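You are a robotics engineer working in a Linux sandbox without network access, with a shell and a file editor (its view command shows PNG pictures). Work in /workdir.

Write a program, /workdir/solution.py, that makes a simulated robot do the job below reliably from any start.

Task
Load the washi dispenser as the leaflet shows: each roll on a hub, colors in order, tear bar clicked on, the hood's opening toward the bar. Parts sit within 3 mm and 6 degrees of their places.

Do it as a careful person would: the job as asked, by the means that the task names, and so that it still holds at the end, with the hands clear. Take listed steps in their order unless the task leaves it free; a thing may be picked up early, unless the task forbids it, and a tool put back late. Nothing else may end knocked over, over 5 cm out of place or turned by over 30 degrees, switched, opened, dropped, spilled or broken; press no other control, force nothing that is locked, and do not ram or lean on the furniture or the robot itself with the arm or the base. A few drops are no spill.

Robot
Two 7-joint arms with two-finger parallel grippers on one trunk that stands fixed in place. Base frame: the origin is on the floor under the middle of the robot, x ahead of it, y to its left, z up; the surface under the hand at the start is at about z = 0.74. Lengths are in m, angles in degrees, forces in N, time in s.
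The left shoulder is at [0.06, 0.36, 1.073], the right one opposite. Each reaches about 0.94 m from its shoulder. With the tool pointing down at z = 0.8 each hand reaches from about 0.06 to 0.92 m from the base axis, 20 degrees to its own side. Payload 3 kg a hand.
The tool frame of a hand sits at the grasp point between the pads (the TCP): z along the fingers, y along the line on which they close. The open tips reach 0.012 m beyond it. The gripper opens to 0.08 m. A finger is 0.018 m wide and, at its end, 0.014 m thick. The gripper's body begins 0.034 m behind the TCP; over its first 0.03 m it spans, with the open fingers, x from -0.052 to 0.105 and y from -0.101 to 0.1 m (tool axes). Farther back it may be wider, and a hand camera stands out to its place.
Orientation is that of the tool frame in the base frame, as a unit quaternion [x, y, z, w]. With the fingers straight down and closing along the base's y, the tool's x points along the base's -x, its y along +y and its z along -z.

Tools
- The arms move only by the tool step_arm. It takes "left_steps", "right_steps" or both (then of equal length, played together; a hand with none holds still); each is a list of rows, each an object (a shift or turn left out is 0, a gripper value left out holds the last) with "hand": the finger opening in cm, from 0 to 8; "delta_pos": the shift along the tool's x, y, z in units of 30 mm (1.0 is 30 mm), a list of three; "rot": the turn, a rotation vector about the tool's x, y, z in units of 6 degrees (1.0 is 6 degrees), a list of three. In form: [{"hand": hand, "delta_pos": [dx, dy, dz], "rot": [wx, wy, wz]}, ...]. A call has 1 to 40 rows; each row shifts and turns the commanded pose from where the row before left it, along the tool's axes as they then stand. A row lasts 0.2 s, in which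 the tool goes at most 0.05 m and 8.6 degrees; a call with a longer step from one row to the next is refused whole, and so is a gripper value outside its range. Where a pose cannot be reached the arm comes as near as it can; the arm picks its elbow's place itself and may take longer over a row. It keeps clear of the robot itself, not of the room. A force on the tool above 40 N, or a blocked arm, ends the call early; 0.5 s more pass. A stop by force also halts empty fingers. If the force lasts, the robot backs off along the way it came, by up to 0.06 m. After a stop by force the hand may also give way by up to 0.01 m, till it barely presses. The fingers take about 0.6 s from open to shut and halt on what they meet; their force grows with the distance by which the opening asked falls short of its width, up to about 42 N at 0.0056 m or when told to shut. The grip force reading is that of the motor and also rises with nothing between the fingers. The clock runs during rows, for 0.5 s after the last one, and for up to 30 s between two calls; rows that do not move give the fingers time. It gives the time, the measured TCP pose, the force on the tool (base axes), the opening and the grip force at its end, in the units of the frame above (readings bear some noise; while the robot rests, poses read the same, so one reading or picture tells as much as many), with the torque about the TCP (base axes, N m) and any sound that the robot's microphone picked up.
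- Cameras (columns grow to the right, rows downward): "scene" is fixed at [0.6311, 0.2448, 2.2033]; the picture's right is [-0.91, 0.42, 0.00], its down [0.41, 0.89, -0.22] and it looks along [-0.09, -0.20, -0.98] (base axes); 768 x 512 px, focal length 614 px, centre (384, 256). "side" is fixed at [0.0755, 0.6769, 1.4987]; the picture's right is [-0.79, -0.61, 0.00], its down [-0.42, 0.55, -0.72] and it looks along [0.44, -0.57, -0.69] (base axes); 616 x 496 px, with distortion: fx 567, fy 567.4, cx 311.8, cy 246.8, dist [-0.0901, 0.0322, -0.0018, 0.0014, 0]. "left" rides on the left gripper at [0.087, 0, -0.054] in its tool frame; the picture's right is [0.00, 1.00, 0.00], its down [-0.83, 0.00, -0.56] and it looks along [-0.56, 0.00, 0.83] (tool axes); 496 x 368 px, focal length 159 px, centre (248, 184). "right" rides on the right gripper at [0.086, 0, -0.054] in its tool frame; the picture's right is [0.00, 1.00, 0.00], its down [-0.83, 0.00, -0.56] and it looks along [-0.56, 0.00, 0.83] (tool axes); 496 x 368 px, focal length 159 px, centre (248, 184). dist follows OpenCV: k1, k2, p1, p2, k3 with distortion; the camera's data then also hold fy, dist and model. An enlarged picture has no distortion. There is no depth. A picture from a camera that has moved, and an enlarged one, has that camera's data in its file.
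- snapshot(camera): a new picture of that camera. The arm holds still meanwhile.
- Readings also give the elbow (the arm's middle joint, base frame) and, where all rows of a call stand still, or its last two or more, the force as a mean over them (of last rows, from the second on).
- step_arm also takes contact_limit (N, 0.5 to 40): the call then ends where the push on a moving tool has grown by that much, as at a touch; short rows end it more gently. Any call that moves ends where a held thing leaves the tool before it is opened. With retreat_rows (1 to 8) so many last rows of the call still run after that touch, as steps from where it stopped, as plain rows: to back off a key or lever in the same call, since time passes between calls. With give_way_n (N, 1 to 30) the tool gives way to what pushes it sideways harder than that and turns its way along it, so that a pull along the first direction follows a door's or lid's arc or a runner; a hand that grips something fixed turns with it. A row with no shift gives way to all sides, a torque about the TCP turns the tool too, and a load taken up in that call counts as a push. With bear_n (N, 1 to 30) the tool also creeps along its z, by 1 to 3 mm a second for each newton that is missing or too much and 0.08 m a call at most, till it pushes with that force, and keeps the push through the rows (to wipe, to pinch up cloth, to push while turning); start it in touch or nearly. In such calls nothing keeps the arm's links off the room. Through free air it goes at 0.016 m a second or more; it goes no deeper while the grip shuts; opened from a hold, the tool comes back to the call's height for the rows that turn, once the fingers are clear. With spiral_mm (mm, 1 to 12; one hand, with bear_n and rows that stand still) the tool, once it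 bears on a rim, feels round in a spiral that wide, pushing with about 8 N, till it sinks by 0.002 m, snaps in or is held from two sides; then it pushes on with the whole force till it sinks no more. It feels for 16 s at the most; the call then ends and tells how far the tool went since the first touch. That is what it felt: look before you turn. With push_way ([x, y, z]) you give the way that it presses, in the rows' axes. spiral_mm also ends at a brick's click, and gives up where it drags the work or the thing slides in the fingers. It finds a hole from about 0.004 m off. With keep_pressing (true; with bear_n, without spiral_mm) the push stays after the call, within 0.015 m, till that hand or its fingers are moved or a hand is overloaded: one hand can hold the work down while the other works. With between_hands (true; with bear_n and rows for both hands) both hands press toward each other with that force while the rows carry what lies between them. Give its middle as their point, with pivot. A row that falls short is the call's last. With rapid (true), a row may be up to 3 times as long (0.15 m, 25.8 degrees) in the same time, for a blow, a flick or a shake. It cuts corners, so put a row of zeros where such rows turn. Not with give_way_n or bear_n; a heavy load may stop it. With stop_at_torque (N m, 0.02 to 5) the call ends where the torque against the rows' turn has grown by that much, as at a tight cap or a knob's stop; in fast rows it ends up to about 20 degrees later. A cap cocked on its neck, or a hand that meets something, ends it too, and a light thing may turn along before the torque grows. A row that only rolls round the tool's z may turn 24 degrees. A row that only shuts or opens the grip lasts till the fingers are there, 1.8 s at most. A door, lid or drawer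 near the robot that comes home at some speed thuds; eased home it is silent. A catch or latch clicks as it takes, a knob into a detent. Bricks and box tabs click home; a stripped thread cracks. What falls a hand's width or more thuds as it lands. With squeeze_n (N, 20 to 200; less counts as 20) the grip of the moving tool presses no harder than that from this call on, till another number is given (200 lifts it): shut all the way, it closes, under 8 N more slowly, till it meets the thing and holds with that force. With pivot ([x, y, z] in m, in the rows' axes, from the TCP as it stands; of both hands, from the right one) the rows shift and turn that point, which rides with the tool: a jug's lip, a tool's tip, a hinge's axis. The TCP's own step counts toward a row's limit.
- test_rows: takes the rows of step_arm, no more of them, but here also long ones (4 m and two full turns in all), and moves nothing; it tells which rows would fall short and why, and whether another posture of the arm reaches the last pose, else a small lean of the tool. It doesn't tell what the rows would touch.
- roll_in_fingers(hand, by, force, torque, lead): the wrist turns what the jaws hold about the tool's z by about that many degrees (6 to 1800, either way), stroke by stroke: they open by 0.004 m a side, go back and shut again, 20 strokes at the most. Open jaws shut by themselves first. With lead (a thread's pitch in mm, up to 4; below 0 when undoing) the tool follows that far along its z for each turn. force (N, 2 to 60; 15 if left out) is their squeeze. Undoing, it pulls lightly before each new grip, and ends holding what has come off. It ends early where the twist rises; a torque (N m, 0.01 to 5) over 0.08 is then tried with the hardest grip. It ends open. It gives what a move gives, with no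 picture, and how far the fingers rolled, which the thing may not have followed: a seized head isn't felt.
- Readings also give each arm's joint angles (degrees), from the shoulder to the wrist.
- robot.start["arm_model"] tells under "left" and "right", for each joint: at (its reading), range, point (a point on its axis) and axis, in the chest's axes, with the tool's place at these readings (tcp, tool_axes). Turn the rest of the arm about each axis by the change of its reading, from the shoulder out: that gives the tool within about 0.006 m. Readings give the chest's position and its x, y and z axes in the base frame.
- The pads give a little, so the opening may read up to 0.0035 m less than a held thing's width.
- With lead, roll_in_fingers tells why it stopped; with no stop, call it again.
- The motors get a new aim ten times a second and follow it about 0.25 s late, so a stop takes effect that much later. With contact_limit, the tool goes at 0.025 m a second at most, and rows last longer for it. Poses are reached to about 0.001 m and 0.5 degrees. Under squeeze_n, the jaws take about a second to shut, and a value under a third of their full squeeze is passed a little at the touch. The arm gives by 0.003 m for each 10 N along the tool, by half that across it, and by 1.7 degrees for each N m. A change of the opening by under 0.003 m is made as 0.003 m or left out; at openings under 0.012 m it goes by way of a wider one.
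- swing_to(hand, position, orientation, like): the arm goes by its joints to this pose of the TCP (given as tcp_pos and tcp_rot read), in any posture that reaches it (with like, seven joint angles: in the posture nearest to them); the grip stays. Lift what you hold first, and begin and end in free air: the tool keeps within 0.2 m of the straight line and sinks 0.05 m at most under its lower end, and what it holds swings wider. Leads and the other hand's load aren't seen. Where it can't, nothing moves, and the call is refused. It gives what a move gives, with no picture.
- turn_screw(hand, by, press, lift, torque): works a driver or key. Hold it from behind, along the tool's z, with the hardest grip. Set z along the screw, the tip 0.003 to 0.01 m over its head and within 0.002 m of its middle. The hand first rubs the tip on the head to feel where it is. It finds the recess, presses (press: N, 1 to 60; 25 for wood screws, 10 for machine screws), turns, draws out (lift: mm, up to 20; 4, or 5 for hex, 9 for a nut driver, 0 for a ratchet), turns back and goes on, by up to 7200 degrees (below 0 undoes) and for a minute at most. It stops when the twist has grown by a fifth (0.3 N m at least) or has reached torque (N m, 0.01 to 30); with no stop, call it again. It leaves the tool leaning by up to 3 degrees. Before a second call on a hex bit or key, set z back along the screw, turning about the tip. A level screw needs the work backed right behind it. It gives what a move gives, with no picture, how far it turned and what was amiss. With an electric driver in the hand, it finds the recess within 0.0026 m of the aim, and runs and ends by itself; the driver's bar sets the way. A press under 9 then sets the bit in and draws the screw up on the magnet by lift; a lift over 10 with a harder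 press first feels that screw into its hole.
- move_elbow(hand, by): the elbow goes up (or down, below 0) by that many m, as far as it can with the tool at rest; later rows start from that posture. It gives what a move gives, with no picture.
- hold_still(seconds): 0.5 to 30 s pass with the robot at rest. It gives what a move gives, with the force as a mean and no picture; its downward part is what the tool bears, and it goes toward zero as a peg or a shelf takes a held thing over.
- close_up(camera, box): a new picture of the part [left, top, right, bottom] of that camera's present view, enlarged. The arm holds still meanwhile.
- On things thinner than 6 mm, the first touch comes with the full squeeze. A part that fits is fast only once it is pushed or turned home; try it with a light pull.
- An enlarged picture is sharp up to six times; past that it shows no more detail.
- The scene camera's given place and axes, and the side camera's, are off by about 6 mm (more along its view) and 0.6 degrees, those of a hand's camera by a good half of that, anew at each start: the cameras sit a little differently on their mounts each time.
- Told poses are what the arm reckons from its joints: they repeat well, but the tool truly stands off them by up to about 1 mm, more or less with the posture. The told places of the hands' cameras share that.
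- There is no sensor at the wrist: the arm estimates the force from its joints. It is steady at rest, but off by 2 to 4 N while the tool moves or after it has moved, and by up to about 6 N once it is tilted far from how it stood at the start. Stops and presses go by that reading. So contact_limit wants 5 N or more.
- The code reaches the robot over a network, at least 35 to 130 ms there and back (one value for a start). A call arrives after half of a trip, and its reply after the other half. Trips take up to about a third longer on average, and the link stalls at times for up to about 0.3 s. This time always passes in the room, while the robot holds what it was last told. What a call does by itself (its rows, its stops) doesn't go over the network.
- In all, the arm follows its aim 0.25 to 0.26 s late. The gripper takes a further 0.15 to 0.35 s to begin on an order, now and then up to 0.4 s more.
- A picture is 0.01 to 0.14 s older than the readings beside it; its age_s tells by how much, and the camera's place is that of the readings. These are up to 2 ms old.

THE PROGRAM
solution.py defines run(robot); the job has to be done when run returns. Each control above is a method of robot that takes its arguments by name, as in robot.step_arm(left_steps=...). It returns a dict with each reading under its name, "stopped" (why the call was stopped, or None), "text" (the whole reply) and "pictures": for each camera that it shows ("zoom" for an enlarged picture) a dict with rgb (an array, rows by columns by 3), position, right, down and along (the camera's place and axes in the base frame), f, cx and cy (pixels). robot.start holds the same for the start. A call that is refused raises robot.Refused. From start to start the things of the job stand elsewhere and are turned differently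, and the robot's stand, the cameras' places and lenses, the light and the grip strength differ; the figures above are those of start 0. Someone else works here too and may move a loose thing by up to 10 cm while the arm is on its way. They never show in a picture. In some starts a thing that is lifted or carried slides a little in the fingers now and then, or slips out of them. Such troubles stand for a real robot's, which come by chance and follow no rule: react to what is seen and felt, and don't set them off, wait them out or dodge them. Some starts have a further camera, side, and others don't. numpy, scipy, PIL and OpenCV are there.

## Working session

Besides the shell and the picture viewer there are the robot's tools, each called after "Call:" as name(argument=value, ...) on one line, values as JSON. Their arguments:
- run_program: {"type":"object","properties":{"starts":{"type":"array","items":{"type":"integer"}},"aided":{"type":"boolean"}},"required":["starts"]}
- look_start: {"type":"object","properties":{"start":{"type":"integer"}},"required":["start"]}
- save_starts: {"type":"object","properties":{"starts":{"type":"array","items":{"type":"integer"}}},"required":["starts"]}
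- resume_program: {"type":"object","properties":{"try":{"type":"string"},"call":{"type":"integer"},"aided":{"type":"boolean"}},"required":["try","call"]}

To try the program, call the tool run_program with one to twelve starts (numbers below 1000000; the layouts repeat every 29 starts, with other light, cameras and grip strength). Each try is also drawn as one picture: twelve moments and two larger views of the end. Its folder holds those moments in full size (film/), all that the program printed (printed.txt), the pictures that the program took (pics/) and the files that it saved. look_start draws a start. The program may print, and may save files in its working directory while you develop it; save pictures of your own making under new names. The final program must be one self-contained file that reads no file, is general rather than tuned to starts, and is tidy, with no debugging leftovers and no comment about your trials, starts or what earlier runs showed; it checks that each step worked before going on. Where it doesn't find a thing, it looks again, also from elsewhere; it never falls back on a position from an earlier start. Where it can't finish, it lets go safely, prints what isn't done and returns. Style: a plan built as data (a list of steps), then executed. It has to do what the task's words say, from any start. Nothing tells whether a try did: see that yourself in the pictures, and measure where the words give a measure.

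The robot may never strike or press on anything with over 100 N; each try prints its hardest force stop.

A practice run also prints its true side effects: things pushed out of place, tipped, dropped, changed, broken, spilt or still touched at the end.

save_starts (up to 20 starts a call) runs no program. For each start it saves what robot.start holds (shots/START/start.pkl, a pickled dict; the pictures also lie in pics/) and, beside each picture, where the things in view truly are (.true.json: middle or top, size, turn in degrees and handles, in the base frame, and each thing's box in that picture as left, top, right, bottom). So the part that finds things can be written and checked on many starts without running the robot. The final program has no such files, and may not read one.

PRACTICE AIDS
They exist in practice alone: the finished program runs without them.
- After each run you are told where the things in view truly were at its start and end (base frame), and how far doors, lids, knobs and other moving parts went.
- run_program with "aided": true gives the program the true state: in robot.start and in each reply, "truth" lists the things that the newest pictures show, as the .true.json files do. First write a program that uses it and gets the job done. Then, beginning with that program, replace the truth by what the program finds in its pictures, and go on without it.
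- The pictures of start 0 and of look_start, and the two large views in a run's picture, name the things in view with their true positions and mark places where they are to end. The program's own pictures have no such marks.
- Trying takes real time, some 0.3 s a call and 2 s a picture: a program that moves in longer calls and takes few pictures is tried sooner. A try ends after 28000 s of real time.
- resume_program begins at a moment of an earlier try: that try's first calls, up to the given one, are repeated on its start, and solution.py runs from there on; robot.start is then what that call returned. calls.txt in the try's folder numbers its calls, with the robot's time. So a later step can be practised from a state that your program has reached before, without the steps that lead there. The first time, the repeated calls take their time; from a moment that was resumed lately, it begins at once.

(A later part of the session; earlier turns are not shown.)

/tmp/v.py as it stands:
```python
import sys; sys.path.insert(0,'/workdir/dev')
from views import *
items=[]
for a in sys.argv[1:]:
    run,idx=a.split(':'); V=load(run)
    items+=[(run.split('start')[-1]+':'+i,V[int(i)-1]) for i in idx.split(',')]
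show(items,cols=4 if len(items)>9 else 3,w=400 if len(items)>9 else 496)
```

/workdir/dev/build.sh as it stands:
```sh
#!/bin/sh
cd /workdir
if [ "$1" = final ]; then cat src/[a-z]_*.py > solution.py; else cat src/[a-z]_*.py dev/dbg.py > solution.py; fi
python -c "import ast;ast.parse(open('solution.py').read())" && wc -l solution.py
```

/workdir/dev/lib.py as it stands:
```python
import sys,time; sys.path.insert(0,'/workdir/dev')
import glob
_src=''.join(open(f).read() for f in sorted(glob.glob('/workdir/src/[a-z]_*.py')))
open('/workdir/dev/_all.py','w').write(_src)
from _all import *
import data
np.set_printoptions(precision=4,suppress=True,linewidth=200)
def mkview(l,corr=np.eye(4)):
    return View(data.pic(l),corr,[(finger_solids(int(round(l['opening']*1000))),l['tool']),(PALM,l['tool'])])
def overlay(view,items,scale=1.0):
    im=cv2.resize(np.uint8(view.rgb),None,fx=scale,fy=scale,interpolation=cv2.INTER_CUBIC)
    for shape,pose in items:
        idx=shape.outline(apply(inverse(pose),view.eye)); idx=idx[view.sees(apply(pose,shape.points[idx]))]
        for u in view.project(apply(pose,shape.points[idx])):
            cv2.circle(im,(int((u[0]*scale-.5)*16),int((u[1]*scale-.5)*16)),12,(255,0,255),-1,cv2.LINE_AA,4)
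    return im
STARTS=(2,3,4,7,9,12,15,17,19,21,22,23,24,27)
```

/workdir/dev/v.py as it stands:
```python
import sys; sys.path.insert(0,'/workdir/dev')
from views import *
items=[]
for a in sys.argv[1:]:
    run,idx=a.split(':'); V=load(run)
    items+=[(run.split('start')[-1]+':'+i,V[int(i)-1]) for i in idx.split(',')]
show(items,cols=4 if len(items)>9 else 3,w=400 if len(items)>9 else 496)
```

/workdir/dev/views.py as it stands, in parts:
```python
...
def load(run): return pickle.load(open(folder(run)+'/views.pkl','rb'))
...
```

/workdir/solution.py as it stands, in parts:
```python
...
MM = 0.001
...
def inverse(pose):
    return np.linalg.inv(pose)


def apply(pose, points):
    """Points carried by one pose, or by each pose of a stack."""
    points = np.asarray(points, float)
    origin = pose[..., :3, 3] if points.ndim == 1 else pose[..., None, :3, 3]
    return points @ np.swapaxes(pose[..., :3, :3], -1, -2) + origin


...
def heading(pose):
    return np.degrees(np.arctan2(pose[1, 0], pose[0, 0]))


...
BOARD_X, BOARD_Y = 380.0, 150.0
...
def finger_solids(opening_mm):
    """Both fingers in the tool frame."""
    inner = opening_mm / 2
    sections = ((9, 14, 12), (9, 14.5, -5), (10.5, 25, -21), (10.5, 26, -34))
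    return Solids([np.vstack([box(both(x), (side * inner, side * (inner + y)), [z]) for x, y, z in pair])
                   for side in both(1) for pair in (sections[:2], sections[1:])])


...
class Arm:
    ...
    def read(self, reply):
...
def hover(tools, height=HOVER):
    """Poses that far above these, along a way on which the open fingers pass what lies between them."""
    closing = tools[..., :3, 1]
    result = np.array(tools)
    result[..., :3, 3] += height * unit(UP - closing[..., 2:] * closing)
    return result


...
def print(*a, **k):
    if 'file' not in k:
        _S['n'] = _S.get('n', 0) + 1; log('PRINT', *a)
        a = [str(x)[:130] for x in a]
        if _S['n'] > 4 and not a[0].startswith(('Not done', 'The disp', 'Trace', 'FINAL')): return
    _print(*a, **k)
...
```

```bash
cd /workdir; cat src/h_handling.py src/i_job.py
```

```text
# ---------------------------------------------------------------- handling

EASY = 9.0                  # the cost up to which a part is taken as it lies
WAITING = shift(z=-0.06)    # where a hand stands before it takes a part over


def holds(arm, kind):
    return kind.widths[0] < arm.width < kind.widths[1]


def take(bench, choice, sequel, grasps, earlier=()):
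    """Picks a part up, after measuring it from close by."""
    part, arm, kind = choice.part, choice.arm, choice.part.kind
    for _ in range(4):
        tool = part.pose @ choice.spin @ choice.grasp
        bench.travel(arm, hover(tool), kind.opening, then=[tool])
        inspect(bench, arm, part, earlier)
        choice = bench.choose([part], [arm], grasps, sequel, near=arm.pose)
        if choice is None:
            return False
        tool = part.pose @ choice.spin @ choice.grasp
        distance, turned = apart(hover(tool), arm.pose)
        if distance < 0.012 and turned < 10:
            break
    else:
        raise Trouble(f'the {part.name} looks different each time')
    arm.settle(hover(tool, 0.025))
    if arm.feel(tool) > 2.5 * MM:
        raise Trouble(f'the fingers met something on the way to the {part.name}')
    arm.settle(tool, 0.6 * MM)
    arm.grip(0, kind.squeeze)
    if not holds(arm, kind):
        raise Trouble(f'the fingers missed the {part.name}')
    arm.load, arm.grasp, part.mounted = part, choice.grasp, False
    if part.shape is ROLL_WITH_HUB_UP:
        part.shape = ROLL_ON_HUB
    arm.move(hover(arm.pose))
    return True


def measure_load(bench, arm):
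    """Finds how the part now sits between the pads, where it may have slid or turned."""
    part = arm.load
    if not holds(arm, part.kind):
        raise Trouble(f'the {part.name} has left the fingers')
    view = bench.look(arm, part.shape.surroundings(part.pose, 0.01), part)
    held = inverse(arm.grasp)
    rough = search(part.shape, [view], part.pose, 6, (3, 12, 1), arm.pose).pose
    slid = moved(held, change_between(held, inverse(arm.pose) @ rough) * [1, 0, 1, 0, 1, 0])
    belief = stiffness((1.5, 0.3, 1.5), (1.5, 3, 0.5), arm.pose)
    fit = likelier(*(refine(part.shape, [view], arm.pose @ start, belief) for start in (held, slid)))
    if fit.share < 0.6 * part.kind.least_share:
        raise Trouble(f'the {part.name} does not sit in the fingers as it should')
    part.pose, arm.grasp = fit.pose, inverse(fit.pose) @ arm.pose


def let_go(arm, opening):
    """Opens the fingers and draws them up and away."""
    arm.load = arm.grasp = None
    arm.grip(opening)
    arm.move(hover(arm.pose))


def resting_places(bench, part, rests):
    """Poses in which a part could be set down on the board, and their costs."""
    points, spot_costs = bench.free_spots(part)
    stale = [sum(np.linalg.norm(point[:2] - place[:2]) < 0.04 for place in part.set_downs) for point in points]
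    corners, poses, costs = part.kind.shape.solids.corners, [], []
    for rest, rest_cost in rests:
        height = BOARD_Z - apply(rest, corners)[:, 2].min()
        for point, cost in zip(points, spot_costs + np.multiply(stale, 3)):
            poses.append(shift(*point[:2], height) @ turns('z', *range(0, 360, 15)) @ rest)
            costs.append(np.full(len(poses[-1]), cost + rest_cost))
    poses, costs = np.concatenate(poses), np.concatenate(costs)
    bounds = part.kind.shape.bulk.corners
    inside = bench.margin_on_board(apply(poses, bounds)).min(axis=-1) > 0.006
    return poses[inside], costs[inside]


def resting_place(bench, arm, part, grasp, places):
    """The best of these places for a part held so: (cost, pose)."""
    poses, costs = places
    tools, obstacles = poses @ grasp, bench.obstacles(part)

    def crowding(i):
        gap = gap_to(obstacles, part.shape.bulk, poses[i]) / MM
        return bench.crowding(tools[i], part.kind.opening, obstacles) + 3 * ramp(gap, 25, 6) if gap > 6 else np.inf

    cost, i = lightest(costs + bench.effort(arm, tools, part.kind.opening), crowding)
    return cost, None if i is None else poses[i]


def set_down(bench, arm):
    """Lays what a hand holds on a free spot of the board."""
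    part = arm.load
    as_it_hangs = (FINGERS_DOWN @ inverse(arm.grasp)) * [1, 1, 1, 0] + np.diag([0, 0, 0, 1])
    places = resting_places(bench, part, [*part.kind.rests, (as_it_hangs, 12)])
    _, place = resting_place(bench, arm, part, arm.grasp, places)
    if place is None:
        raise Trouble(f'there is no place for the {part.name}')
    bench.travel(arm, hover(place @ arm.grasp), then=[place @ arm.grasp])
    with contextlib.suppress(Trouble):
        measure_load(bench, arm)
    arm.settle(hover(place @ arm.grasp, 0.04), 2 * MM)
    if arm.feel(raised(place @ arm.grasp, -0.3 * MM)) > 12 * MM:
        raise Trouble(f'the {part.name} met something on its way down')
    if part.shape is ROLL_ON_HUB and tilt(part.pose) < 45:
        part.shape = ROLL_WITH_HUB_UP
    part.set_downs += (part.middle(),)
    let_go(arm, part.kind.opening)
    if part.shape.turned:
        settled = min(part.kind.guesses, key=lambda pose: angle(pose[:3, 2], part.pose[:3, 2]))
        part.pose[:3, :3] = settled[:3, :3]
    inspect(bench, arm, part, millimetres=10)


def carry_off(bench, parts, earlier=()):
    """Moves one of these parts to where it lies well, by the very fingertips if need be; tells whether it could."""
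    kind = parts[0].kind
    places = resting_places(bench, parts[0], kind.rests)

    def sequel(arm, grasp):
        return resting_place(bench, arm, parts[0], grasp, places)[0]

    shallow = [grasp @ shift(z=-3.5 * MM) for grasp in kind.grasps]
    for grasps, limit in (kind.grasps, EASY), (kind.grasps + shallow, np.inf):
        choice = bench.choose(parts, bench.arms, grasps, sequel)
        if choice is not None and choice.cost < limit and take(bench, choice, sequel, grasps, earlier):
            set_down(bench, choice.arm)
            return True
    return False


def ferry(bench, parts, earlier=()):
    """Moves one of these parts to where both hands can get at it, or else what lies in its way."""
    def gap(other):
        return min(gap_to([(other.shape.bulk, other.pose)], part.shape.bulk, part.pose) for part in parts)

    if not carry_off(bench, parts, earlier):
        loose = [part for part in bench.parts if part.kind.grasps and part.pose is not None and not part.mounted]
        neighbours = sorted((part for part in loose if part not in parts and gap(part) < 0.07), key=gap)
        if not any(carry_off(bench, [part]) for part in neighbours):
            raise Trouble(f'no hand can get at the {parts[0].name}')


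def meeting_place(bench, giver, grasp, opening):
    """Where a part is best passed on to the other hand, so that the two hands form a V over the board."""
    part, taker = giver.load, bench.other(giver)
    backs = -giver.grasp[:3, 2], -grasp[:3, 2]
    up, left = unit(backs[0] + backs[1]), giver.sign * unit(backs[0] - backs[1])
    meeting = shift(*part.shape.middle)
    meeting[:3, :3] = np.column_stack([np.cross(left, up), left, up])
    points, spot_costs = bench.free_spots(part)
    options = box(range(len(points)), (0.12, 0.16), either_way(0, 15, 30))
    poses = np.array([shift(*points[int(i)] + height * UP) @ turn('z', yaw) for i, height, yaw in options])
    poses = poses @ inverse(meeting)
    costs = spot_costs[options[:, 0].astype(int)] / 2 + options[:, 1] / 0.04 + (options[:, 2] / 30) ** 2
    obstacles, holds_at = bench.obstacles(part), ((giver, giver.grasp), (taker, grasp), (taker, grasp @ WAITING))
    _, i = lightest(costs + sum(arm.strain(poses @ hold) + arm.ill_luck(poses @ hold) for arm, hold in holds_at),
                    lambda i: sum(bench.crowding(poses[i] @ hold, opening, obstacles) for _, hold in holds_at))
    if i is None:
        raise Trouble('the hands have no place to meet')
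    return poses[i]


def hand_over(bench, giver, grasp):
    """Passes a part to the other hand, which takes it with this grasp; gives that hand."""
    part, taker, opening = giver.load, bench.other(giver), giver.load.kind.opening + 0.005
    bench.travel(giver, meeting_place(bench, giver, grasp, opening) @ giver.grasp)
    measure_load(bench, giver)
    if gap_to(giver.hand(), PALM, part.pose @ grasp) < 3 * MM:
        raise Trouble(f'the {part.name} has turned too far in the fingers')
    bench.travel(taker, part.pose @ grasp @ WAITING, opening, then=[part.pose @ grasp], alone=False)
    view = bench.look(taker, part.shape.surroundings(part.pose, 0.01), part)
    fit = search(part.shape, [view], part.pose, 5, (2, 2, 2))
    if fit.share < 0.7 * part.kind.least_share:
        raise Trouble(f'the other hand does not see the {part.name}')
    gap = gap_to(giver.hand()[:1], finger_solids(round(opening / MM)), part.pose @ grasp)
    for clearance in 3 * MM, 4.5 * MM:
        hold = raised(grasp, min(gap - clearance, 0))
        taker.settle(fit.pose @ hold @ shift(z=-0.04))
        if taker.feel(fit.pose @ hold) < 3 * MM:
            break
    else:
        raise Trouble('the hands met too early')
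    taker.settle(fit.pose @ hold, 0.6 * MM)
    taker.grip(0, part.kind.squeeze)
    if not holds(taker, part.kind):
        raise Trouble(f'the other hand missed the {part.name}')
    taker.load, taker.grasp, giver.load, giver.grasp = part, hold, None, None
    giver.grip(opening)
    giver.move(giver.pose @ shift(z=-0.08))
    return taker


def vantage(bench, arm, fixture, seat, height):
    """A tool pose near this height over the seat, from which the load does not hide the seat."""
    part, place, obstacles = arm.load, fixture.pose @ seat, bench.obstacles(arm.load)
    points = apply(fixture.pose, fixture.shape.points[::6])
    points = points[part.shape.bulk.distance(apply(inverse(place), points)) < 0.02]
    offsets = box(*[np.linspace(-0.14, 0.14, 15)] * 2, (0, 0.04))
    tools = np.array([shift(*offset + height * UP) for offset in offsets]) @ place @ arm.grasp
    lens = arm.lens.behind([(solids, inverse(arm.pose) @ pose)
                            for solids, pose in [*arm.hand(), (part.shape.solids, part.pose)]])
    shown = np.array([lens.sees(apply(inverse(tool), points)).mean() for tool in tools])

    def crowding(i):
        gap = gap_to(obstacles, part.shape.bulk, tools[i] @ inverse(arm.grasp))
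        return bench.crowding(tools[i], arm.width, obstacles) if gap > 0.01 else np.inf

    _, i = lightest(np.linalg.norm(offsets, axis=1) / 0.04 + 10 * ramp(shown, 0.7, 0.2) + arm.strain(tools), crowding)
    if i is None:
        raise Trouble(f'the {arm.side} arm has no place to look from')
    return tools[i]


def line_up(bench, arm, fixture, seat, height):
    """Measures the fixture, then the load, and brings the load to this height over its seat."""
    part = arm.load
    bench.travel(arm, vantage(bench, arm, fixture, seat, height + 0.02))
    track(bench, fixture, [bench.look(arm, part.shape.surroundings(fixture.pose @ seat, 0.025))])
    bench.travel(arm, raised(fixture.pose @ seat @ arm.grasp, height + 0.02), then=[fixture.pose @ seat @ arm.grasp])
    for _ in range(3):
        measure_load(bench, arm)
        seated = fixture.pose @ seat @ arm.grasp
        if bench.crowding(seated, arm.width, bench.obstacles(part, fixture, *bench.rolls)) == np.inf:
            raise Trouble(f'the {part.name} has turned too far in the fingers')
        near = apart(arm.pose, raised(seated, height))[0] < 3 * MM
        arm.settle(raised(seated, height))
        if near:
            break


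def lower(bench, arm, fixture, seat, height, stages, tolerance):
    """Lowers the load into its seat through these shifts (mm), and lines it up again whenever it is stopped."""
    for _ in range(3):
        line_up(bench, arm, fixture, seat, height)
        goal, above, axes = fixture.pose @ seat @ arm.grasp, arm.pose, turn('z', heading(fixture.pose))
        if all(arm.feel(shift(*apply(axes, stage) * MM) @ goal) < tolerance for stage in stages):
            return goal
        arm.move(above)
    raise Trouble(f'the {arm.load.name} does not go into its place')


# ---------------------------------------------------------------- the job

def worth_taking(choice):
    """An awkward grasp is used only when moving the part has not made it easier."""
    return choice is not None and (choice.cost < EASY or len(choice.part.set_downs) > 0)


def seat_cost(bench, arm, part, seats, grasp):
    """The best of these seats on the base for a part held so: (cost, index)."""
    tools = bench.base.pose @ np.array(seats) @ grasp
    return bench.easiest(arm, tools, part.kind.widths[1], bench.obstacles(part, bench.base, *bench.rolls))


def hub_seats(grasp):
    """Poses of a hub in its roll's frame: on the board, or as deep as the fingertips allow."""
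    tips = apply(grasp, finger_solids(34).corners)[:, 2].min()
    return shift(z=max(6.8 * MM, 9.6 * MM - tips)) @ ANY_SPIN


def insert_hub(bench, roll):
    """Lays the roll flat within reach and lowers a hub into it."""
    hubs = [hub for hub in bench.hubs if hub.pose is not None]
    require(roll, *(hubs or bench.hubs))
    grasps = [grasp for grasp in HUBS.grasps if angle(grasp[:3, 2], -UP) < 60]

    def seating(arm, grasp):
        return bench.easiest(arm, roll.pose @ hub_seats(grasp) @ grasp, HUBS.opening, bench.obstacles(roll, arm.load))

    def sequel(arm, grasp):
        return seating(arm, grasp)[0]

    if tilt(roll.pose) > 5 or (not roll.set_downs and max(sequel(arm, grasp_at(9.25)) for arm in bench.arms) > 4):
        return ferry(bench, [roll])
    choice = bench.choose(hubs, bench.arms, grasps, sequel)
    if not worth_taking(choice):
        return ferry(bench, hubs)
    if not take(bench, choice, sequel, grasps):
        return
    arm, hub = choice.arm, choice.part
    seat = hub_seats(arm.grasp)[seating(arm, arm.grasp)[1]]
    lower(bench, arm, roll, seat, 0.02, [(0, 0, 0)], 3 * MM)
    hub.pose, roll.shape = None, ROLL_WITH_HUB_UP
    let_go(arm, HUBS.opening)
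    view = inspect(bench, arm, roll)
    roll.shape, _ = recognise_roll([view], roll.pose)
    if roll.shape is ROLL:
        raise Trouble(f'the hub is not in {roll.name}')


def hang_roll(bench, roll):
    """Takes a roll with its hub, stands it on edge in the other hand and lowers it into its bay."""
    require(roll)
    if in_place(bench, roll, roll.pose, 7, 20):
        if confirm_mounted(bench, roll, look_from_both_sides(bench, roll, heading(bench.base.pose))):
            return
    grasps = [ROLL_FROM_ABOVE, ROLL_ON_EDGE]

    def sequel(arm, grasp):
        return seat_cost(bench, bench.other(arm) if grasp is ROLL_FROM_ABOVE else arm, roll, [roll.seat], ROLL_ON_EDGE)[0]

    choice = bench.choose([roll], bench.arms, grasps, sequel)
    if not worth_taking(choice):
        return ferry(bench, [roll])
    if not take(bench, choice, sequel, grasps):
        return
    arm = choice.arm
    if arm.grasp is ROLL_FROM_ABOVE:
        arm = hand_over(bench, arm, ROLL_ON_EDGE)
    lower(bench, arm, bench.base, roll.seat, 0.036, [(-1.1, 0, 19), (0.3, 0, 17), (0.3, 0, 0.3)], 4 * MM)
    let_go(arm, 0.052)
    confirm_mounted(bench, roll, [bench.look(arm, roll.shape.surroundings(roll.pose, 0.02))])


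def turn_bar_over(bench, bar, views):
    """Gives a bar that lies on its side or back a quarter turn by passing it to the other hand."""
    def sequel(arm, grasp):
        return abs(abs(grasp[0, 3]) - 0.03) / 0.015

    choice = bench.choose([bar], bench.arms, BAR_BY_ITS_FACES, sequel)
    if choice is None or not take(bench, choice, sequel, BAR_BY_ITS_FACES, views):
        raise Trouble('no hand can get at the tear bar')
    held = choice.arm.grasp
    face = bar_rolled(90 if held[2, 2] > 0.5 else 0)
    taker = hand_over(bench, choice.arm, face @ grasp_above(3, 0, held[0, 3] / MM - 60 * np.sign(held[0, 3])))
    set_down(bench, taker)


def click_bar(bench, bar):
    """Sets the tear bar on its two pegs and presses it home."""
    require(bar)
    views = examine(bench, bar)
    if tilt(bar.pose) > 45:
        return turn_bar_over(bench, bar, views)
    seats = bar.seat @ BARS.spins

    def sequel(arm, grasp):
        return seat_cost(bench, arm, bar, seats, grasp)[0]

    choice = bench.choose([bar], bench.arms, [BAR_FROM_ABOVE], sequel)
    if not worth_taking(choice):
        return ferry(bench, [bar], views)
    if not take(bench, choice, sequel, [BAR_FROM_ABOVE], views):
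        return
    arm = choice.arm
    seat = seats[seat_cost(bench, arm, bar, seats, arm.grasp)[1]]
    arm.sounds.clear()
    goal = lower(bench, arm, bench.base, seat, 0.012, [(0, 0, 0)], 5 * MM)
    for force in 32, 38:
        arm.feel(raised(goal, -0.015), force, step=0.001)
        arm.move(goal)
        if any(word in sound for sound in arm.sounds for word in ('snap', 'click')):
            break
    else:
        raise Trouble('the tear bar does not click')
    bar.mounted = True
    let_go(arm, 0.0155)


def put_hood_on(bench, hood):
    """Lowers the hood over the rolls, its opening toward the tear bar."""
    require(hood)
    views = examine(bench, hood)
    if in_place(bench, hood, hood.pose, 7, 20) and confirm_mounted(bench, hood, views):
        return

    def sequel(arm, grasp):
        return seat_cost(bench, arm, hood, [hood.seat], grasp)[0]

    choice = bench.choose([hood], bench.arms, HOODS.grasps, sequel)
    if not worth_taking(choice):
        return ferry(bench, [hood], views)
    if not take(bench, choice, sequel, HOODS.grasps, views):
        return
    lower(bench, choice.arm, bench.base, hood.seat, 0.06, [(0, 0, 12), (0, 0, -0.3)], 4.5 * MM)
    let_go(choice.arm, HOODS.opening)
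    confirm_mounted(bench, hood, look_from_both_sides(bench, hood, heading(hood.pose) + 90))


def empty_hands(bench):
    """Sets down what an interrupted step left in a hand."""
    for arm in bench.arms:
        if arm.load:
            set_down(bench, arm)


def release(bench):
    """Where a load can't be taken anywhere: lowers it until it touches, and lets go."""
    for arm in bench.arms:
        if arm.load:
            arm.feel(raised(arm.pose, TABLE_Z + 0.012 - arm.pose[2, 3]))
            let_go(arm, arm.load.kind.opening)


def withdraw(bench):
    """After a mishap: notes it, frees empty fingers and draws the hands back."""
    bench.up_to_date = False
    for arm in sorted(bench.arms, key=lambda arm: arm.load is not None):
        if arm.load and not holds(arm, arm.load.kind):
            arm.load = arm.grasp = None
        if arm.pose[2, 3] < TABLE_Z + 0.22:
            arm.mishaps.append(arm.pose)
            if not arm.load:
                arm.grip(min(arm.width + 0.006, 0.08))
            high = arm.pose[2, 3] > TABLE_Z + 0.11
            arm.send(arm.rows([arm.pose @ shift(z=-0.06) if high else hover(arm.pose, 0.07)], 0.02, 6.0))


def calibrate_cameras(bench):
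    survey(bench, [BASES])
    for arm in bench.arms:
        if not arm.calibrated:
            calibrate_camera(bench, arm)


def clear_hands(bench):
    for arm in bench.arms:
        bench.park(arm)


Step = collections.namedtuple('Step', 'name action subjects done tries', defaults=[4])


def make_plan(bench):
    """The steps of the job, and those that end the work whether or not the job is done."""
    def mounting(name, action, part):
        return Step(name, action, [part], lambda: part.mounted, 8)

    emptying = Step('empty the hands', empty_hands, [], lambda: not bench.loads())
    job = [Step('find the board', find_board, [], lambda: bench.board is not None, 2),
           Step('read the leaflet', read_leaflet, [], lambda: bench.leaflet is not None, 2),
           Step('calibrate the hand cameras', calibrate_cameras, [], lambda: all(a.calibrated for a in bench.arms)),
           emptying,
           Step('find the parts', survey, [], lambda: bench.up_to_date)]
    for roll in bench.rolls:
        job += [Step(f'put a hub into {roll.name}', insert_hub, [roll], lambda roll=roll: roll.shape is not ROLL, 12),
                mounting(f'hang {roll.name} in its bay', hang_roll, roll)]
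    job += [mounting('click the tear bar on', click_bar, bench.bar),
            mounting('put the hood on', put_hood_on, bench.hood)]
    ending = [emptying, Step('let go', release, [], emptying.done),
              Step('take the hands away', clear_hands, [], lambda: all(arm.parked() for arm in bench.arms))]
    return job, ending


def execute(bench, plan, refused):
    """Always works on the first step that is not done, until one has used up its tries."""
    tries = collections.Counter()
    while (step := next((step for step in plan if not step.done()), None)) and tries[step.name] < step.tries:
        try:
            step.action(bench, *step.subjects)
        except (Trouble, refused) as trouble:
            print(f'{step.name}: {trouble}')
            with contextlib.suppress(refused):
                withdraw(bench)
        tries[step.name] = 0 if step.done() else tries[step.name] + 1


def run(robot):
    bench = Bench(robot)
    job, ending = make_plan(bench)
    execute(bench, job, robot.Refused)
    for step in ending:
        execute(bench, [step], robot.Refused)
    undone = [step.name for step in job + ending[1:] if not step.done()]
    print('Not done: ' + '; '.join(undone) if undone else 'The dispenser is loaded.')
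```

```bash
cd /workdir; sed -n 66,100p runs/023_start61/log.txt | cut -c1-330; cat dev/dbg.py; tail -45 solution.py
```

```text
  148 c114 v41    measure_load HUB:0.78 w33.5 held(3.2,0.0,19.3) ax(-15,-1,-55) hub HUB (0.448,-0.041,0.816) t32 err(-1.1,-0.4,0.3) T31
  153 c118 v41    feel short 0.6
  156 c121 v42    inspect HUB:0.79 hub HUB (0.451,-0.041,0.763) t31 err(-0.5,-0.7,0.2) T31
  156 c121 v42   EXP 0.20566277470234143 True
  156 c121 v42   choose none
  156 c121 v42   choose none
  156 c121 v42   EXP 78.5279944440282 False
  156 c121 v42   choose hub left cost 11.9 (0.316,-0.306,0.762) yaw-88 lean6
  156 c121 v42   choose hub right cost 10.3 (0.316,-0.301,0.763) yaw93 lean36
  160 c123 v42   travel r (0.316,-0.300,0.820) yaw93 lean36 J(2,-0,25,167,-51,43,-19)
  160 c124 v43   inspect HUB:0.77 hub HUB (0.317,-0.308,0.754) t90 err(-0.4,-1.7,0.2) T90
  160 c124 v43   choose hub right cost 10.3 (0.316,-0.302,0.762) yaw92 lean36
  165 c128 v43    STOP stopped in row 6 (right hand): the force on the tool changed by as much as was asked; the commanded pose now lies on the row's line, as far along as t
  165 c128 v43   feel short 1.7
  169 c132 v43   STOP stopped in row 1 (right hand): the force on the tool passed its limit at 40 N (the readings are from after the stop); the commanded pose is now the me
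  170 c133 v43   > set_down right
  174 c135 v43    travel r (0.599,-0.032,0.831) yaw135 lean11 J(9,41,26,98,-24,57,-88)
  174 c136 v44     ! measure_load the hub does not sit in the fingers as it should HUB:0.27
  179 c140 v44    feel short 0.7
  181 c143 v45     ! inspect the hub is not where it was HUB:0.20
  181 c143 v45    ! set_down the hub is not where it was HUB:0.20
  181 c143 v45   PRINT put a hub into roll 1: the hub is not where it was
  181 c143 v45   > withdraw
  190 c147 v45    travel r (0.500,-0.300,1.030) yaw-0 lean8 J(-7,-11,14,135,4,63,4)
  194 c149 v45    travel l (0.500,0.099,1.030) yaw0 lean8 J(-7,0,36,123,4,64,28)
  234 c183 v77    travel l (0.449,0.200,1.000) yaw-60 lean0 J(-5,-18,28,148,12,49,-47)
  237 c185 v77    travel r (0.448,-0.401,1.000) yaw60 lean0 J(-6,-22,0,153,0,49,-66)
  237 c188 v80   survey 
        base BASE (0.473,-0.162,0.773) t0 y-174.7 err(-1.4,-0.3,0.4) T0 Y-175.0
        roll 1 ROLL (0.538,0.112,0.757) t1 err(-0.9,0.0,0.1) T0 h4
        roll 2 ROLL (0.343,0.082,0.756) t21 err(-0.8,-0.5,-0.4) T21 h25
        roll 3 ROLL (0.365,-0.026,0.757) t1 err(-0.9,-0.3,0.3) T0 h46
        roll 4 ROLL (0.384,0.232,0.757) t1 err(-1.3,-0.6,-0.2) T0 h116
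        roll 5 ROLL (0.653,0.104,0.756) t21 err(-1.7,-0.3,0.6) T21 h-67
        hood HOOD (0.521,0.267,0.784) t0 y163.1 err(-1.5,-0.3,-0.7) T0 Y163.0


# ================================================================ development harness
import pickle, sys, time, traceback
_LOG, _VIEWS, _S = open('log.txt', 'w'), [], dict(depth=0, truth=[], t=0.0, calls=0)
_NAMES = {id(v): k for k, v in list(globals().items()) if isinstance(v, (Shape,))}
_SOL = {id(v.solids): k for k, v in list(globals().items()) if isinstance(v, Shape)}
def log(*a):
    print(f"{_S['t']:5.0f} c{_S['calls']:<3} v{len(_VIEWS):<3}", ' ' * _S['depth'], *a, file=_LOG, flush=True)
def _f(x, n=1): return '(' + ','.join(f'{v:.{n}f}' for v in np.ravel(x)) + ')'
def vs_truth(part):
    if part.pose is None: return f'{part.name}: none'
    key = {ROLLS: 'roll', HUBS: 'hub', BARS: 'bar', HOODS: 'hood', BASES: 'base'}[part.kind]
    m = apply(part.pose, part.kind.shape.middle)
    s = f'{part.name} {_NAMES[id(part.shape)]} {_f(m, 3)} t{tilt(part.pose):.0f}' + ('' if part.shape.turned else f' y{heading(part.pose):.1f}')
    T = [t for t in _S['truth'] if key in t['name']]
    if T:
        t = min(T, key=lambda t: np.linalg.norm(t['centre'] - m))
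        s += f" err{_f((m - t['centre']) * 1000)} T{t['tilt']:.0f}" + ('' if part.shape.turned else f" Y{t['yaw']}")
    return s
def seat_error(part):
    key = {ROLLS: 'roll', BARS: 'bar', HOODS: 'hood'}[part.kind]
    B = [t for t in _S['truth'] if 'base' in t['name']]; T = [t for t in _S['truth'] if key in t['name']]
    if not (B and T): return part.name
    base = shift(*B[0]['centre'][:2], BOARD_Z) @ turn('z', B[0]['yaw']); m = apply(base @ part.seat, part.kind.shape.middle)
    t = min(T, key=lambda t: np.linalg.norm(t['centre'] - m))
    return f"{t['name']} {_f((t['centre'] - m) @ base[:3, :3] * 1000)} T{t['tilt']:.0f}" + (f" dY{wrap(t['yaw'] - B[0]['yaw']):.0f}" if key != 'roll' else '')
class _Robot:
    def __init__(s, r): s._r = r; s.start = r.start; s.Refused = r.Refused
    def __getattr__(s, n):
        def call(**k):
            rep = getattr(s._r, n)(**k); _S['calls'] += 1
            _S['t'] = rep.get('time_s', _S['t'])
            if n == 'close_up': _S['truth'] = rep.get('truth', []); _S['pic'] = rep['pictures']['zoom']
            if n == 'test_rows' and 'every row is in reach' not in rep['text']: log('test_rows:', rep['text'][:160].replace('\n', ' '))
            if rep.get('stopped'): log('STOP', rep['stopped'][:150])
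            for line in rep.get('text', '').split('\n'):
                if 'heard' in line: log('SOUND', line[:100])
            return rep
        return call
_look = Bench.look
def _look2(bench, self, points, *subjects):
    v = _look(bench, self, points, *subjects); p = _S['pic']
    v.rec = dict(side=self.side, tool=self.pose, width=self.width, corr=self.correction, truth=_S['truth'], fits={},
                 who=[f.name for f in traceback.extract_stack()[-7:-1] if f.name not in ('w', 'look', '<listcomp>', '<lambda>', 'execute')][-2:],
                 blockers=[(_SOL[id(s)], q) for s, q in v.blockers if id(s) in _SOL], load=self.load and (_NAMES[id(self.load.shape)], self.load.pose),
                 jpg=cv2.imencode('.jpg', p['rgb'][..., :3], [1, 97])[1], cam={k: p[k] for k in p if k != 'rgb'})
    _VIEWS.append(v.rec); return v
Bench.look = _look2
_print = print
def print(*a, **k):
    if 'file' not in k:
        _S['n'] = _S.get('n', 0) + 1; log('PRINT', *a)
        a = [str(x)[:130] for x in a]
        if _S['n'] > 4 and not a[0].startswith(('Not done', 'The disp', 'Trace', 'FINAL')): return
    _print(*a, **k)
_refine = refine
def refine(shape, views, pose, belief, reach=2 * MM):
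    f = _refine(shape, views, pose, belief, reach)
    for v in views:
        if hasattr(v, 'rec'):
            old = v.rec['fits'].get(_NAMES.get(id(shape), 'BASE'))
            if old is None or f.evidence > old[2]: v.rec['fits'][_NAMES.get(id(shape), 'BASE')] = (getattr(v, 'frame', np.eye(4)) @ f.pose, f.share, f.evidence)
    return f
_within = View.within
def _within2(v, axes):
    w = _within(v, axes); w.frame = getattr(v, 'frame', np.eye(4)) @ axes; return w
View.within = _within2
def _shares(n=1): return ' '.join(f'{k}:{f[1]:.2f}' for r in _VIEWS[-n:] for k, f in r['fits'].items())
def _wrap(name, after=None, owner=None):
    fn = getattr(owner, name) if owner else globals()[name]
    def w(*a, **k):
        if after is None: log('>', name, *[x.name for x in a if isinstance(x, Part)], *[x.side for x in a if isinstance(x, Arm)])
        _S['depth'] += 1; t = time.process_time()
        try: r = fn(*a, **k)
        except Trouble as e:
            log('!', name, e, _shares()); raise
        finally: _S['depth'] -= 1
        if after: log(name, after(r, *a), *([f'[{time.process_time() - t:.0f}s]'] if time.process_time() - t > 3 else []))
        return r
    setattr(owner, name, w) if owner else globals().__setitem__(name, w)
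for _n in 'insert_hub hang_roll click_bar put_hood_on ferry hand_over set_down withdraw turn_bar_over empty_hands'.split(): _wrap(_n)
def _tool(p): return f"{_f(p[:3, 3], 3)} yaw{heading(p @ FINGERS_DOWN):.0f} lean{angle(p[:3, 2], -UP):.0f}"
_wrap('survey', lambda r, b, *a: ''.join('\n        ' + vs_truth(p) + (f' h{p.seen_hue:.0f}' if p.kind is ROLLS else '') for p in b.parts if p.pose is not None))
_wrap('read_leaflet', lambda r, b: f'{_shares(2)} {_f([x.hue for x in b.rolls], 0)}')
_wrap('calibrate_camera', lambda r, b, a: f'{a.side} {_shares(4)} {_f(change_between(np.eye(4), a.correction) * 1000)} {vs_truth(b.base)}')
_wrap('inspect', lambda r, b, a, p, *x: f'{_shares()} {vs_truth(p)}')
_wrap('examine', lambda r, b, p: f'{_shares(1)} {vs_truth(p)} ' + (_f([hem_shows(v, p.pose, s) for s in (-1, 1) for v in r], 2) if p.kind is HOODS else f'holes {holes_show(r, p.pose):.2f}'))
_wrap('measure_load', lambda r, b, a, *x: f'{_shares()} w{a.width * 1000:.1f} held{_f(inverse(a.grasp)[:3, 3] * 1000)} ax{_f(np.degrees(a.grasp[2, :3]), 0)} {vs_truth(a.load)}')
_wrap('track', lambda r, b, f, v, *x: f'{_shares(1)} {vs_truth(f)}')
_wrap('confirm_mounted', lambda r, b, p, v: f'{r} {_shares()} {seat_error(p)}')
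_wrap('roll_hue', lambda r, *a: f'{r:.0f}') if 0 else None
_wrap('unwind', lambda r, a: f'{a.side} {_f(a.joints, 0)}', Arm)
_wrap('travel', lambda r, b, a, *x: f'{a.side[0]} {_tool(a.pose)} J{_f(a.joints, 0)}', Bench)
_wrap('choose', lambda r, *a: 'none' if r is None else f'{r.part.name} {r.arm.side} cost {r.cost:.1f} {_tool(r.part.pose @ r.spin @ r.grasp)}', Bench)
_wrap('feel', lambda r, a, *x: f'short {r * 1000:.1f}', Arm)
_STATES = []
_choose = Bench.choose
def _choose2(b, *a, **k):
    _STATES.append(dict(board=b.board, leaflet=b.leaflet, t=_S['t'], parts=[(p.pose, _NAMES[id(p.shape)], p.mounted) for p in b.parts])); return _choose(b, *a, **k)
Bench.choose = _choose2
_run = run
def run(robot):
    try: _run(_Robot(robot))
    except Exception: log(traceback.format_exc()); _print(traceback.format_exc()[-600:])
    finally:
        log('END cpu', round(time.process_time())); pickle.dump(_VIEWS, open('views.pkl', 'wb')); pickle.dump(_STATES, open('bench.pkl', 'wb'))
_wrap('vantage', lambda r, b, a, f, s, h: f'{_f((r - raised(f.pose @ s @ a.grasp, h))[:3, 3] * 1000, 0)}')
        except Trouble as e:
            log('!', name, e, _shares()); raise
        finally: _S['depth'] -= 1
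        if after: log(name, after(r, *a), *([f'[{time.process_time() - t:.0f}s]'] if time.process_time() - t > 3 else []))
        return r
    setattr(owner, name, w) if owner else globals().__setitem__(name, w)
for _n in 'insert_hub hang_roll click_bar put_hood_on ferry hand_over set_down withdraw turn_bar_over empty_hands'.split(): _wrap(_n)
def _tool(p): return f"{_f(p[:3, 3], 3)} yaw{heading(p @ FINGERS_DOWN):.0f} lean{angle(p[:3, 2], -UP):.0f}"
_wrap('survey', lambda r, b, *a: ''.join('\n        ' + vs_truth(p) + (f' h{p.seen_hue:.0f}' if p.kind is ROLLS else '') for p in b.parts if p.pose is not None))
_wrap('read_leaflet', lambda r, b: f'{_shares(2)} {_f([x.hue for x in b.rolls], 0)}')
_wrap('calibrate_camera', lambda r, b, a: f'{a.side} {_shares(4)} {_f(change_between(np.eye(4), a.correction) * 1000)} {vs_truth(b.base)}')
_wrap('inspect', lambda r, b, a, p, *x: f'{_shares()} {vs_truth(p)}')
_wrap('examine', lambda r, b, p: f'{_shares(1)} {vs_truth(p)} ' + (_f([hem_shows(v, p.pose, s) for s in (-1, 1) for v in r], 2) if p.kind is HOODS else f'holes {holes_show(r, p.pose):.2f}'))
_wrap('measure_load', lambda r, b, a, *x: f'{_shares()} w{a.width * 1000:.1f} held{_f(inverse(a.grasp)[:3, 3] * 1000)} ax{_f(np.degrees(a.grasp[2, :3]), 0)} {vs_truth(a.load)}')
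_wrap('track', lambda r, b, f, v, *x: f'{_shares(1)} {vs_truth(f)}')
_wrap('confirm_mounted', lambda r, b, p, v: f'{r} {_shares()} {seat_error(p)}')
_wrap('roll_hue', lambda r, *a: f'{r:.0f}') if 0 else None
_wrap('unwind', lambda r, a: f'{a.side} {_f(a.joints, 0)}', Arm)
_wrap('travel', lambda r, b, a, *x: f'{a.side[0]} {_tool(a.pose)} J{_f(a.joints, 0)}', Bench)
_wrap('choose', lambda r, *a: 'none' if r is None else f'{r.part.name} {r.arm.side} cost {r.cost:.1f} {_tool(r.part.pose @ r.spin @ r.grasp)}', Bench)
_wrap('feel', lambda r, a, *x: f'short {r * 1000:.1f}', Arm)
_STATES = []
_choose = Bench.choose
def _choose2(b, *a, **k):
    _STATES.append(dict(board=b.board, leaflet=b.leaflet, t=_S['t'], parts=[(p.pose, _NAMES[id(p.shape)], p.mounted) for p in b.parts])); return _choose(b, *a, **k)
Bench.choose = _choose2
_run = run
def run(robot):
    try: _run(_Robot(robot))
    except Exception: log(traceback.format_exc()); _print(traceback.format_exc()[-600:])
    finally:
        log('END cpu', round(time.process_time())); pickle.dump(_VIEWS, open('views.pkl', 'wb')); pickle.dump(_STATES, open('bench.pkl', 'wb'))
_wrap('vantage', lambda r, b, a, f, s, h: f'{_f((r - raised(f.pose @ s @ a.grasp, h))[:3, 3] * 1000, 0)}')
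# experiment: ferry every hub that lies on its side by its axle first; ferry upright ones shallow
_ih = insert_hub
def insert_hub(bench, roll):
    for hub in bench.hubs:
        if hub.pose is not None and not hub.set_downs:
            keep = HUBS.grasps
            HUBS.grasps = HUB_BY_ITS_AXLE if tilt(hub.pose) > 60 else [g @ shift(z=-3.5 * MM) for g in keep[:-2]]
            try:
                log('EXP', tilt(hub.pose), carry_off(bench, [hub]))
            finally:
                HUBS.grasps = keep; hub.set_downs += (np.zeros(3),)
    raise SystemExit
```

```bash
cd /workdir; python dev/v.py 023_start61:42,43,44; sed -n 120,134p runs/023_start61/calls.txt | cut -c1-400
```

```text
120 155.6 s step_arm
121 155.6 s close_up
122 156.6 s test_rows
123 159.7 s step_arm
124 159.8 s close_up
125 161.2 s step_arm
126 162.0 s step_arm
127 162.8 s step_arm
128 164.9 s step_arm
129 165.7 s step_arm
130 166.4 s step_arm
131 167.2 s step_arm
132 168.7 s step_arm
133 169.7 s step_arm
134 169.9 s test_rows
```

View /tmp/s.png

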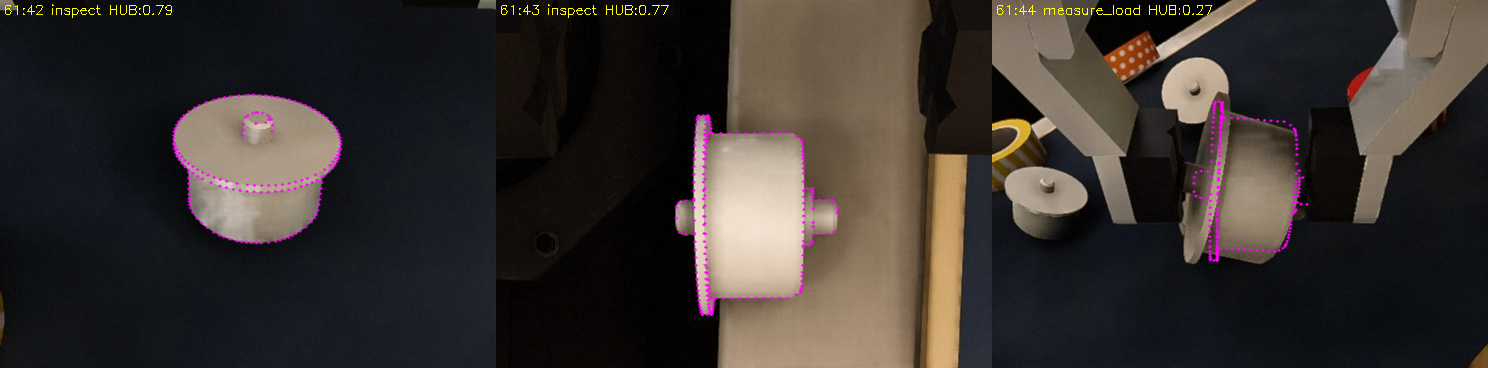

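```bash
cd /workdir; cat dev/plan.py | head -50; dev/build.sh; cat > /tmp/t.py <<'E'
import sys,pickle; sys.path.insert(0,'/workdir/dev')
import numpy as np
exec(open('/workdir/solution.py').read().split('# ================================================================ development harness')[0])
S=pickle.load(open('runs/023_start61/bench.pkl','rb'))
V=pickle.load(open('runs/023_start61/views.pkl','rb'))
print(S[-1]['board'][:3,3], heading(S[-1]['board']))
for t in V[43]['truth']: print({k:t[k] for k in t if k in ('name','centre','size','yaw','tilt')})
tool=V[43]['tool']; t2=hover(tool,-0.055)
c=apply(t2,finger_solids(44).corners); b=S[-1]['board']
l=apply(inverse(b),c); m=np.minimum(BOARD_X*MM-abs(l[:,0]),BOARD_Y*MM-abs(l[:,1]))
i=np.argsort(c[:,2])[:8]; print(np.column_stack([c[i],m[i]]).round(4))
E
python /tmp/t.py
```

```text
import sys; sys.path.insert(0,'/workdir/dev')
from lib import *
import pickle,glob
class R:
    Refused=RuntimeError
    def __init__(s): s.start=pickle.load(open('/workdir/shots/0/start.pkl','rb'))
def fake(board,yaw=-90):
    b=Bench(R()); b.board=shift(*board,BOARD_Z)@turn('z',yaw); b.leaflet=b.board@shift(0,0.21,-0.005)@turn('x',60)
    for a in b.arms: a.pose=a.rest
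    return b
def restore(run,i=-1):
    st=pickle.load(open(sorted(glob.glob(f'/workdir/runs/{run}' if '_' in str(run) else f'/workdir/runs/*_start{run}'))[-1]+'/bench.pkl','rb'))[i]
    b=fake((0,0)); b.board,b.leaflet=st['board'],st['leaflet']
    import lib
    for p,(pose,shape,mounted) in zip(b.parts,st['parts']): p.pose,p.shape,p.mounted=pose,getattr(lib,shape),mounted
    return b
1996 solution.py
[ 0.49939428 -0.10058168  0.749     ] -89.99215539572978
{'name': 'dispenser base', 'centre': [0.474, -0.162, 0.773], 'size': [0.194, 0.09, 0.049], 'yaw': -175.0, 'tilt': 0}
{'name': 'tape hub', 'centre': [0.45, 0.061, 0.763], 'size': [0.035, 0.035, 0.029], 'yaw': -120.0, 'tilt': 31}
{'name': 'wide washi roll', 'centre': [0.539, 0.112, 0.757], 'size': [0.046, 0.046, 0.016], 'yaw': -133.0, 'tilt': 0}
{'name': 'tape hub', 'centre': [0.45, -0.039, 0.763], 'size': [0.035, 0.035, 0.029], 'yaw': 174.0, 'tilt': 31}
{'name': 'wide washi roll', 'centre': [0.344, 0.083, 0.756], 'size': [0.046, 0.046, 0.016], 'yaw': -37.0, 'tilt': 21}
{'name': 'tape hub', 'centre': [0.439, -0.507, 0.755], 'size': [0.035, 0.035, 0.029], 'yaw': -131.0, 'tilt': 79}
{'name': 'wide washi roll', 'centre': [0.366, -0.026, 0.757], 'size': [0.046, 0.046, 0.016], 'yaw': -176.0, 'tilt': 0}
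{'name': 'tape hub', 'centre': [0.598, -0.033, 0.822], 'size': [0.035, 0.035, 0.029], 'yaw': -178.0, 'tilt': 61}
{'name': 'wide washi roll', 'centre': [0.385, 0.233, 0.757], 'size': [0.046, 0.046, 0.016], 'yaw': 89.0, 'tilt': 0}
{'name': 'tape hub', 'centre': [0.528, 0.001, 0.763], 'size': [0.035, 0.035, 0.029], 'yaw': 62.0, 'tilt': 31}
{'name': 'wide washi roll', 'centre': [0.655, 0.104, 0.755], 'size': [0.046, 0.046, 0.016], 'yaw': -48.0, 'tilt': 21}
{'name': 'dispenser hood', 'centre': [0.522, 0.267, 0.785], 'size': [0.181, 0.06, 0.073], 'yaw': 163.0, 'tilt': 0}
{'name': 'tear bar', 'centre': [0.38, -0.492, 0.756], 'size': [0.164, 0.012, 0.013], 'yaw': -99.0, 'tilt': 7}
{'name': 'dispenser board', 'centre': [0.499, -0.1, 0.749], 'size': [0.76, 0.3, 0.018], 'yaw': -90.0, 'tilt': 0}
{'name': 'dispenser leaflet', 'centre': [0.812, -0.114, 0.873], 'size': [0.42, 0.193, 0.265], 'yaw': -92.0, 'tilt': 0}
[[ 0.6216 -0.0218  0.7584  0.0278]
 [ 0.6089 -0.0091  0.7584  0.0404]
 [ 0.6119 -0.0315  0.761   0.0375]
 [ 0.5992 -0.0187  0.761   0.0502]
 [ 0.5811 -0.062   0.7691  0.0682]
 [ 0.5685 -0.0492  0.7692  0.0809]
 [ 0.5714 -0.0717  0.7717  0.078 ]
 [ 0.5587 -0.0589  0.7718  0.0907]]
```

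```bash
cd /workdir; sed -i 's/V\[43\]/V[42]/g; s/^for t in V.*$//' /tmp/t.py; python /tmp/t.py
```

```text
[ 0.49939428 -0.10058168  0.749     ] -89.99215539572978
[[ 0.3512 -0.2984  0.7494  0.0018]
 [ 0.3372 -0.299   0.7495 -0.0122]
 [ 0.2933 -0.3009  0.7497 -0.0562]
 [ 0.2793 -0.3015  0.7498 -0.0701]
 [ 0.3519 -0.313   0.7599  0.0025]
 [ 0.3379 -0.3136  0.76   -0.0115]
 [ 0.294  -0.3155  0.7603 -0.0555]
 [ 0.28   -0.3161  0.7604 -0.0695]]
```

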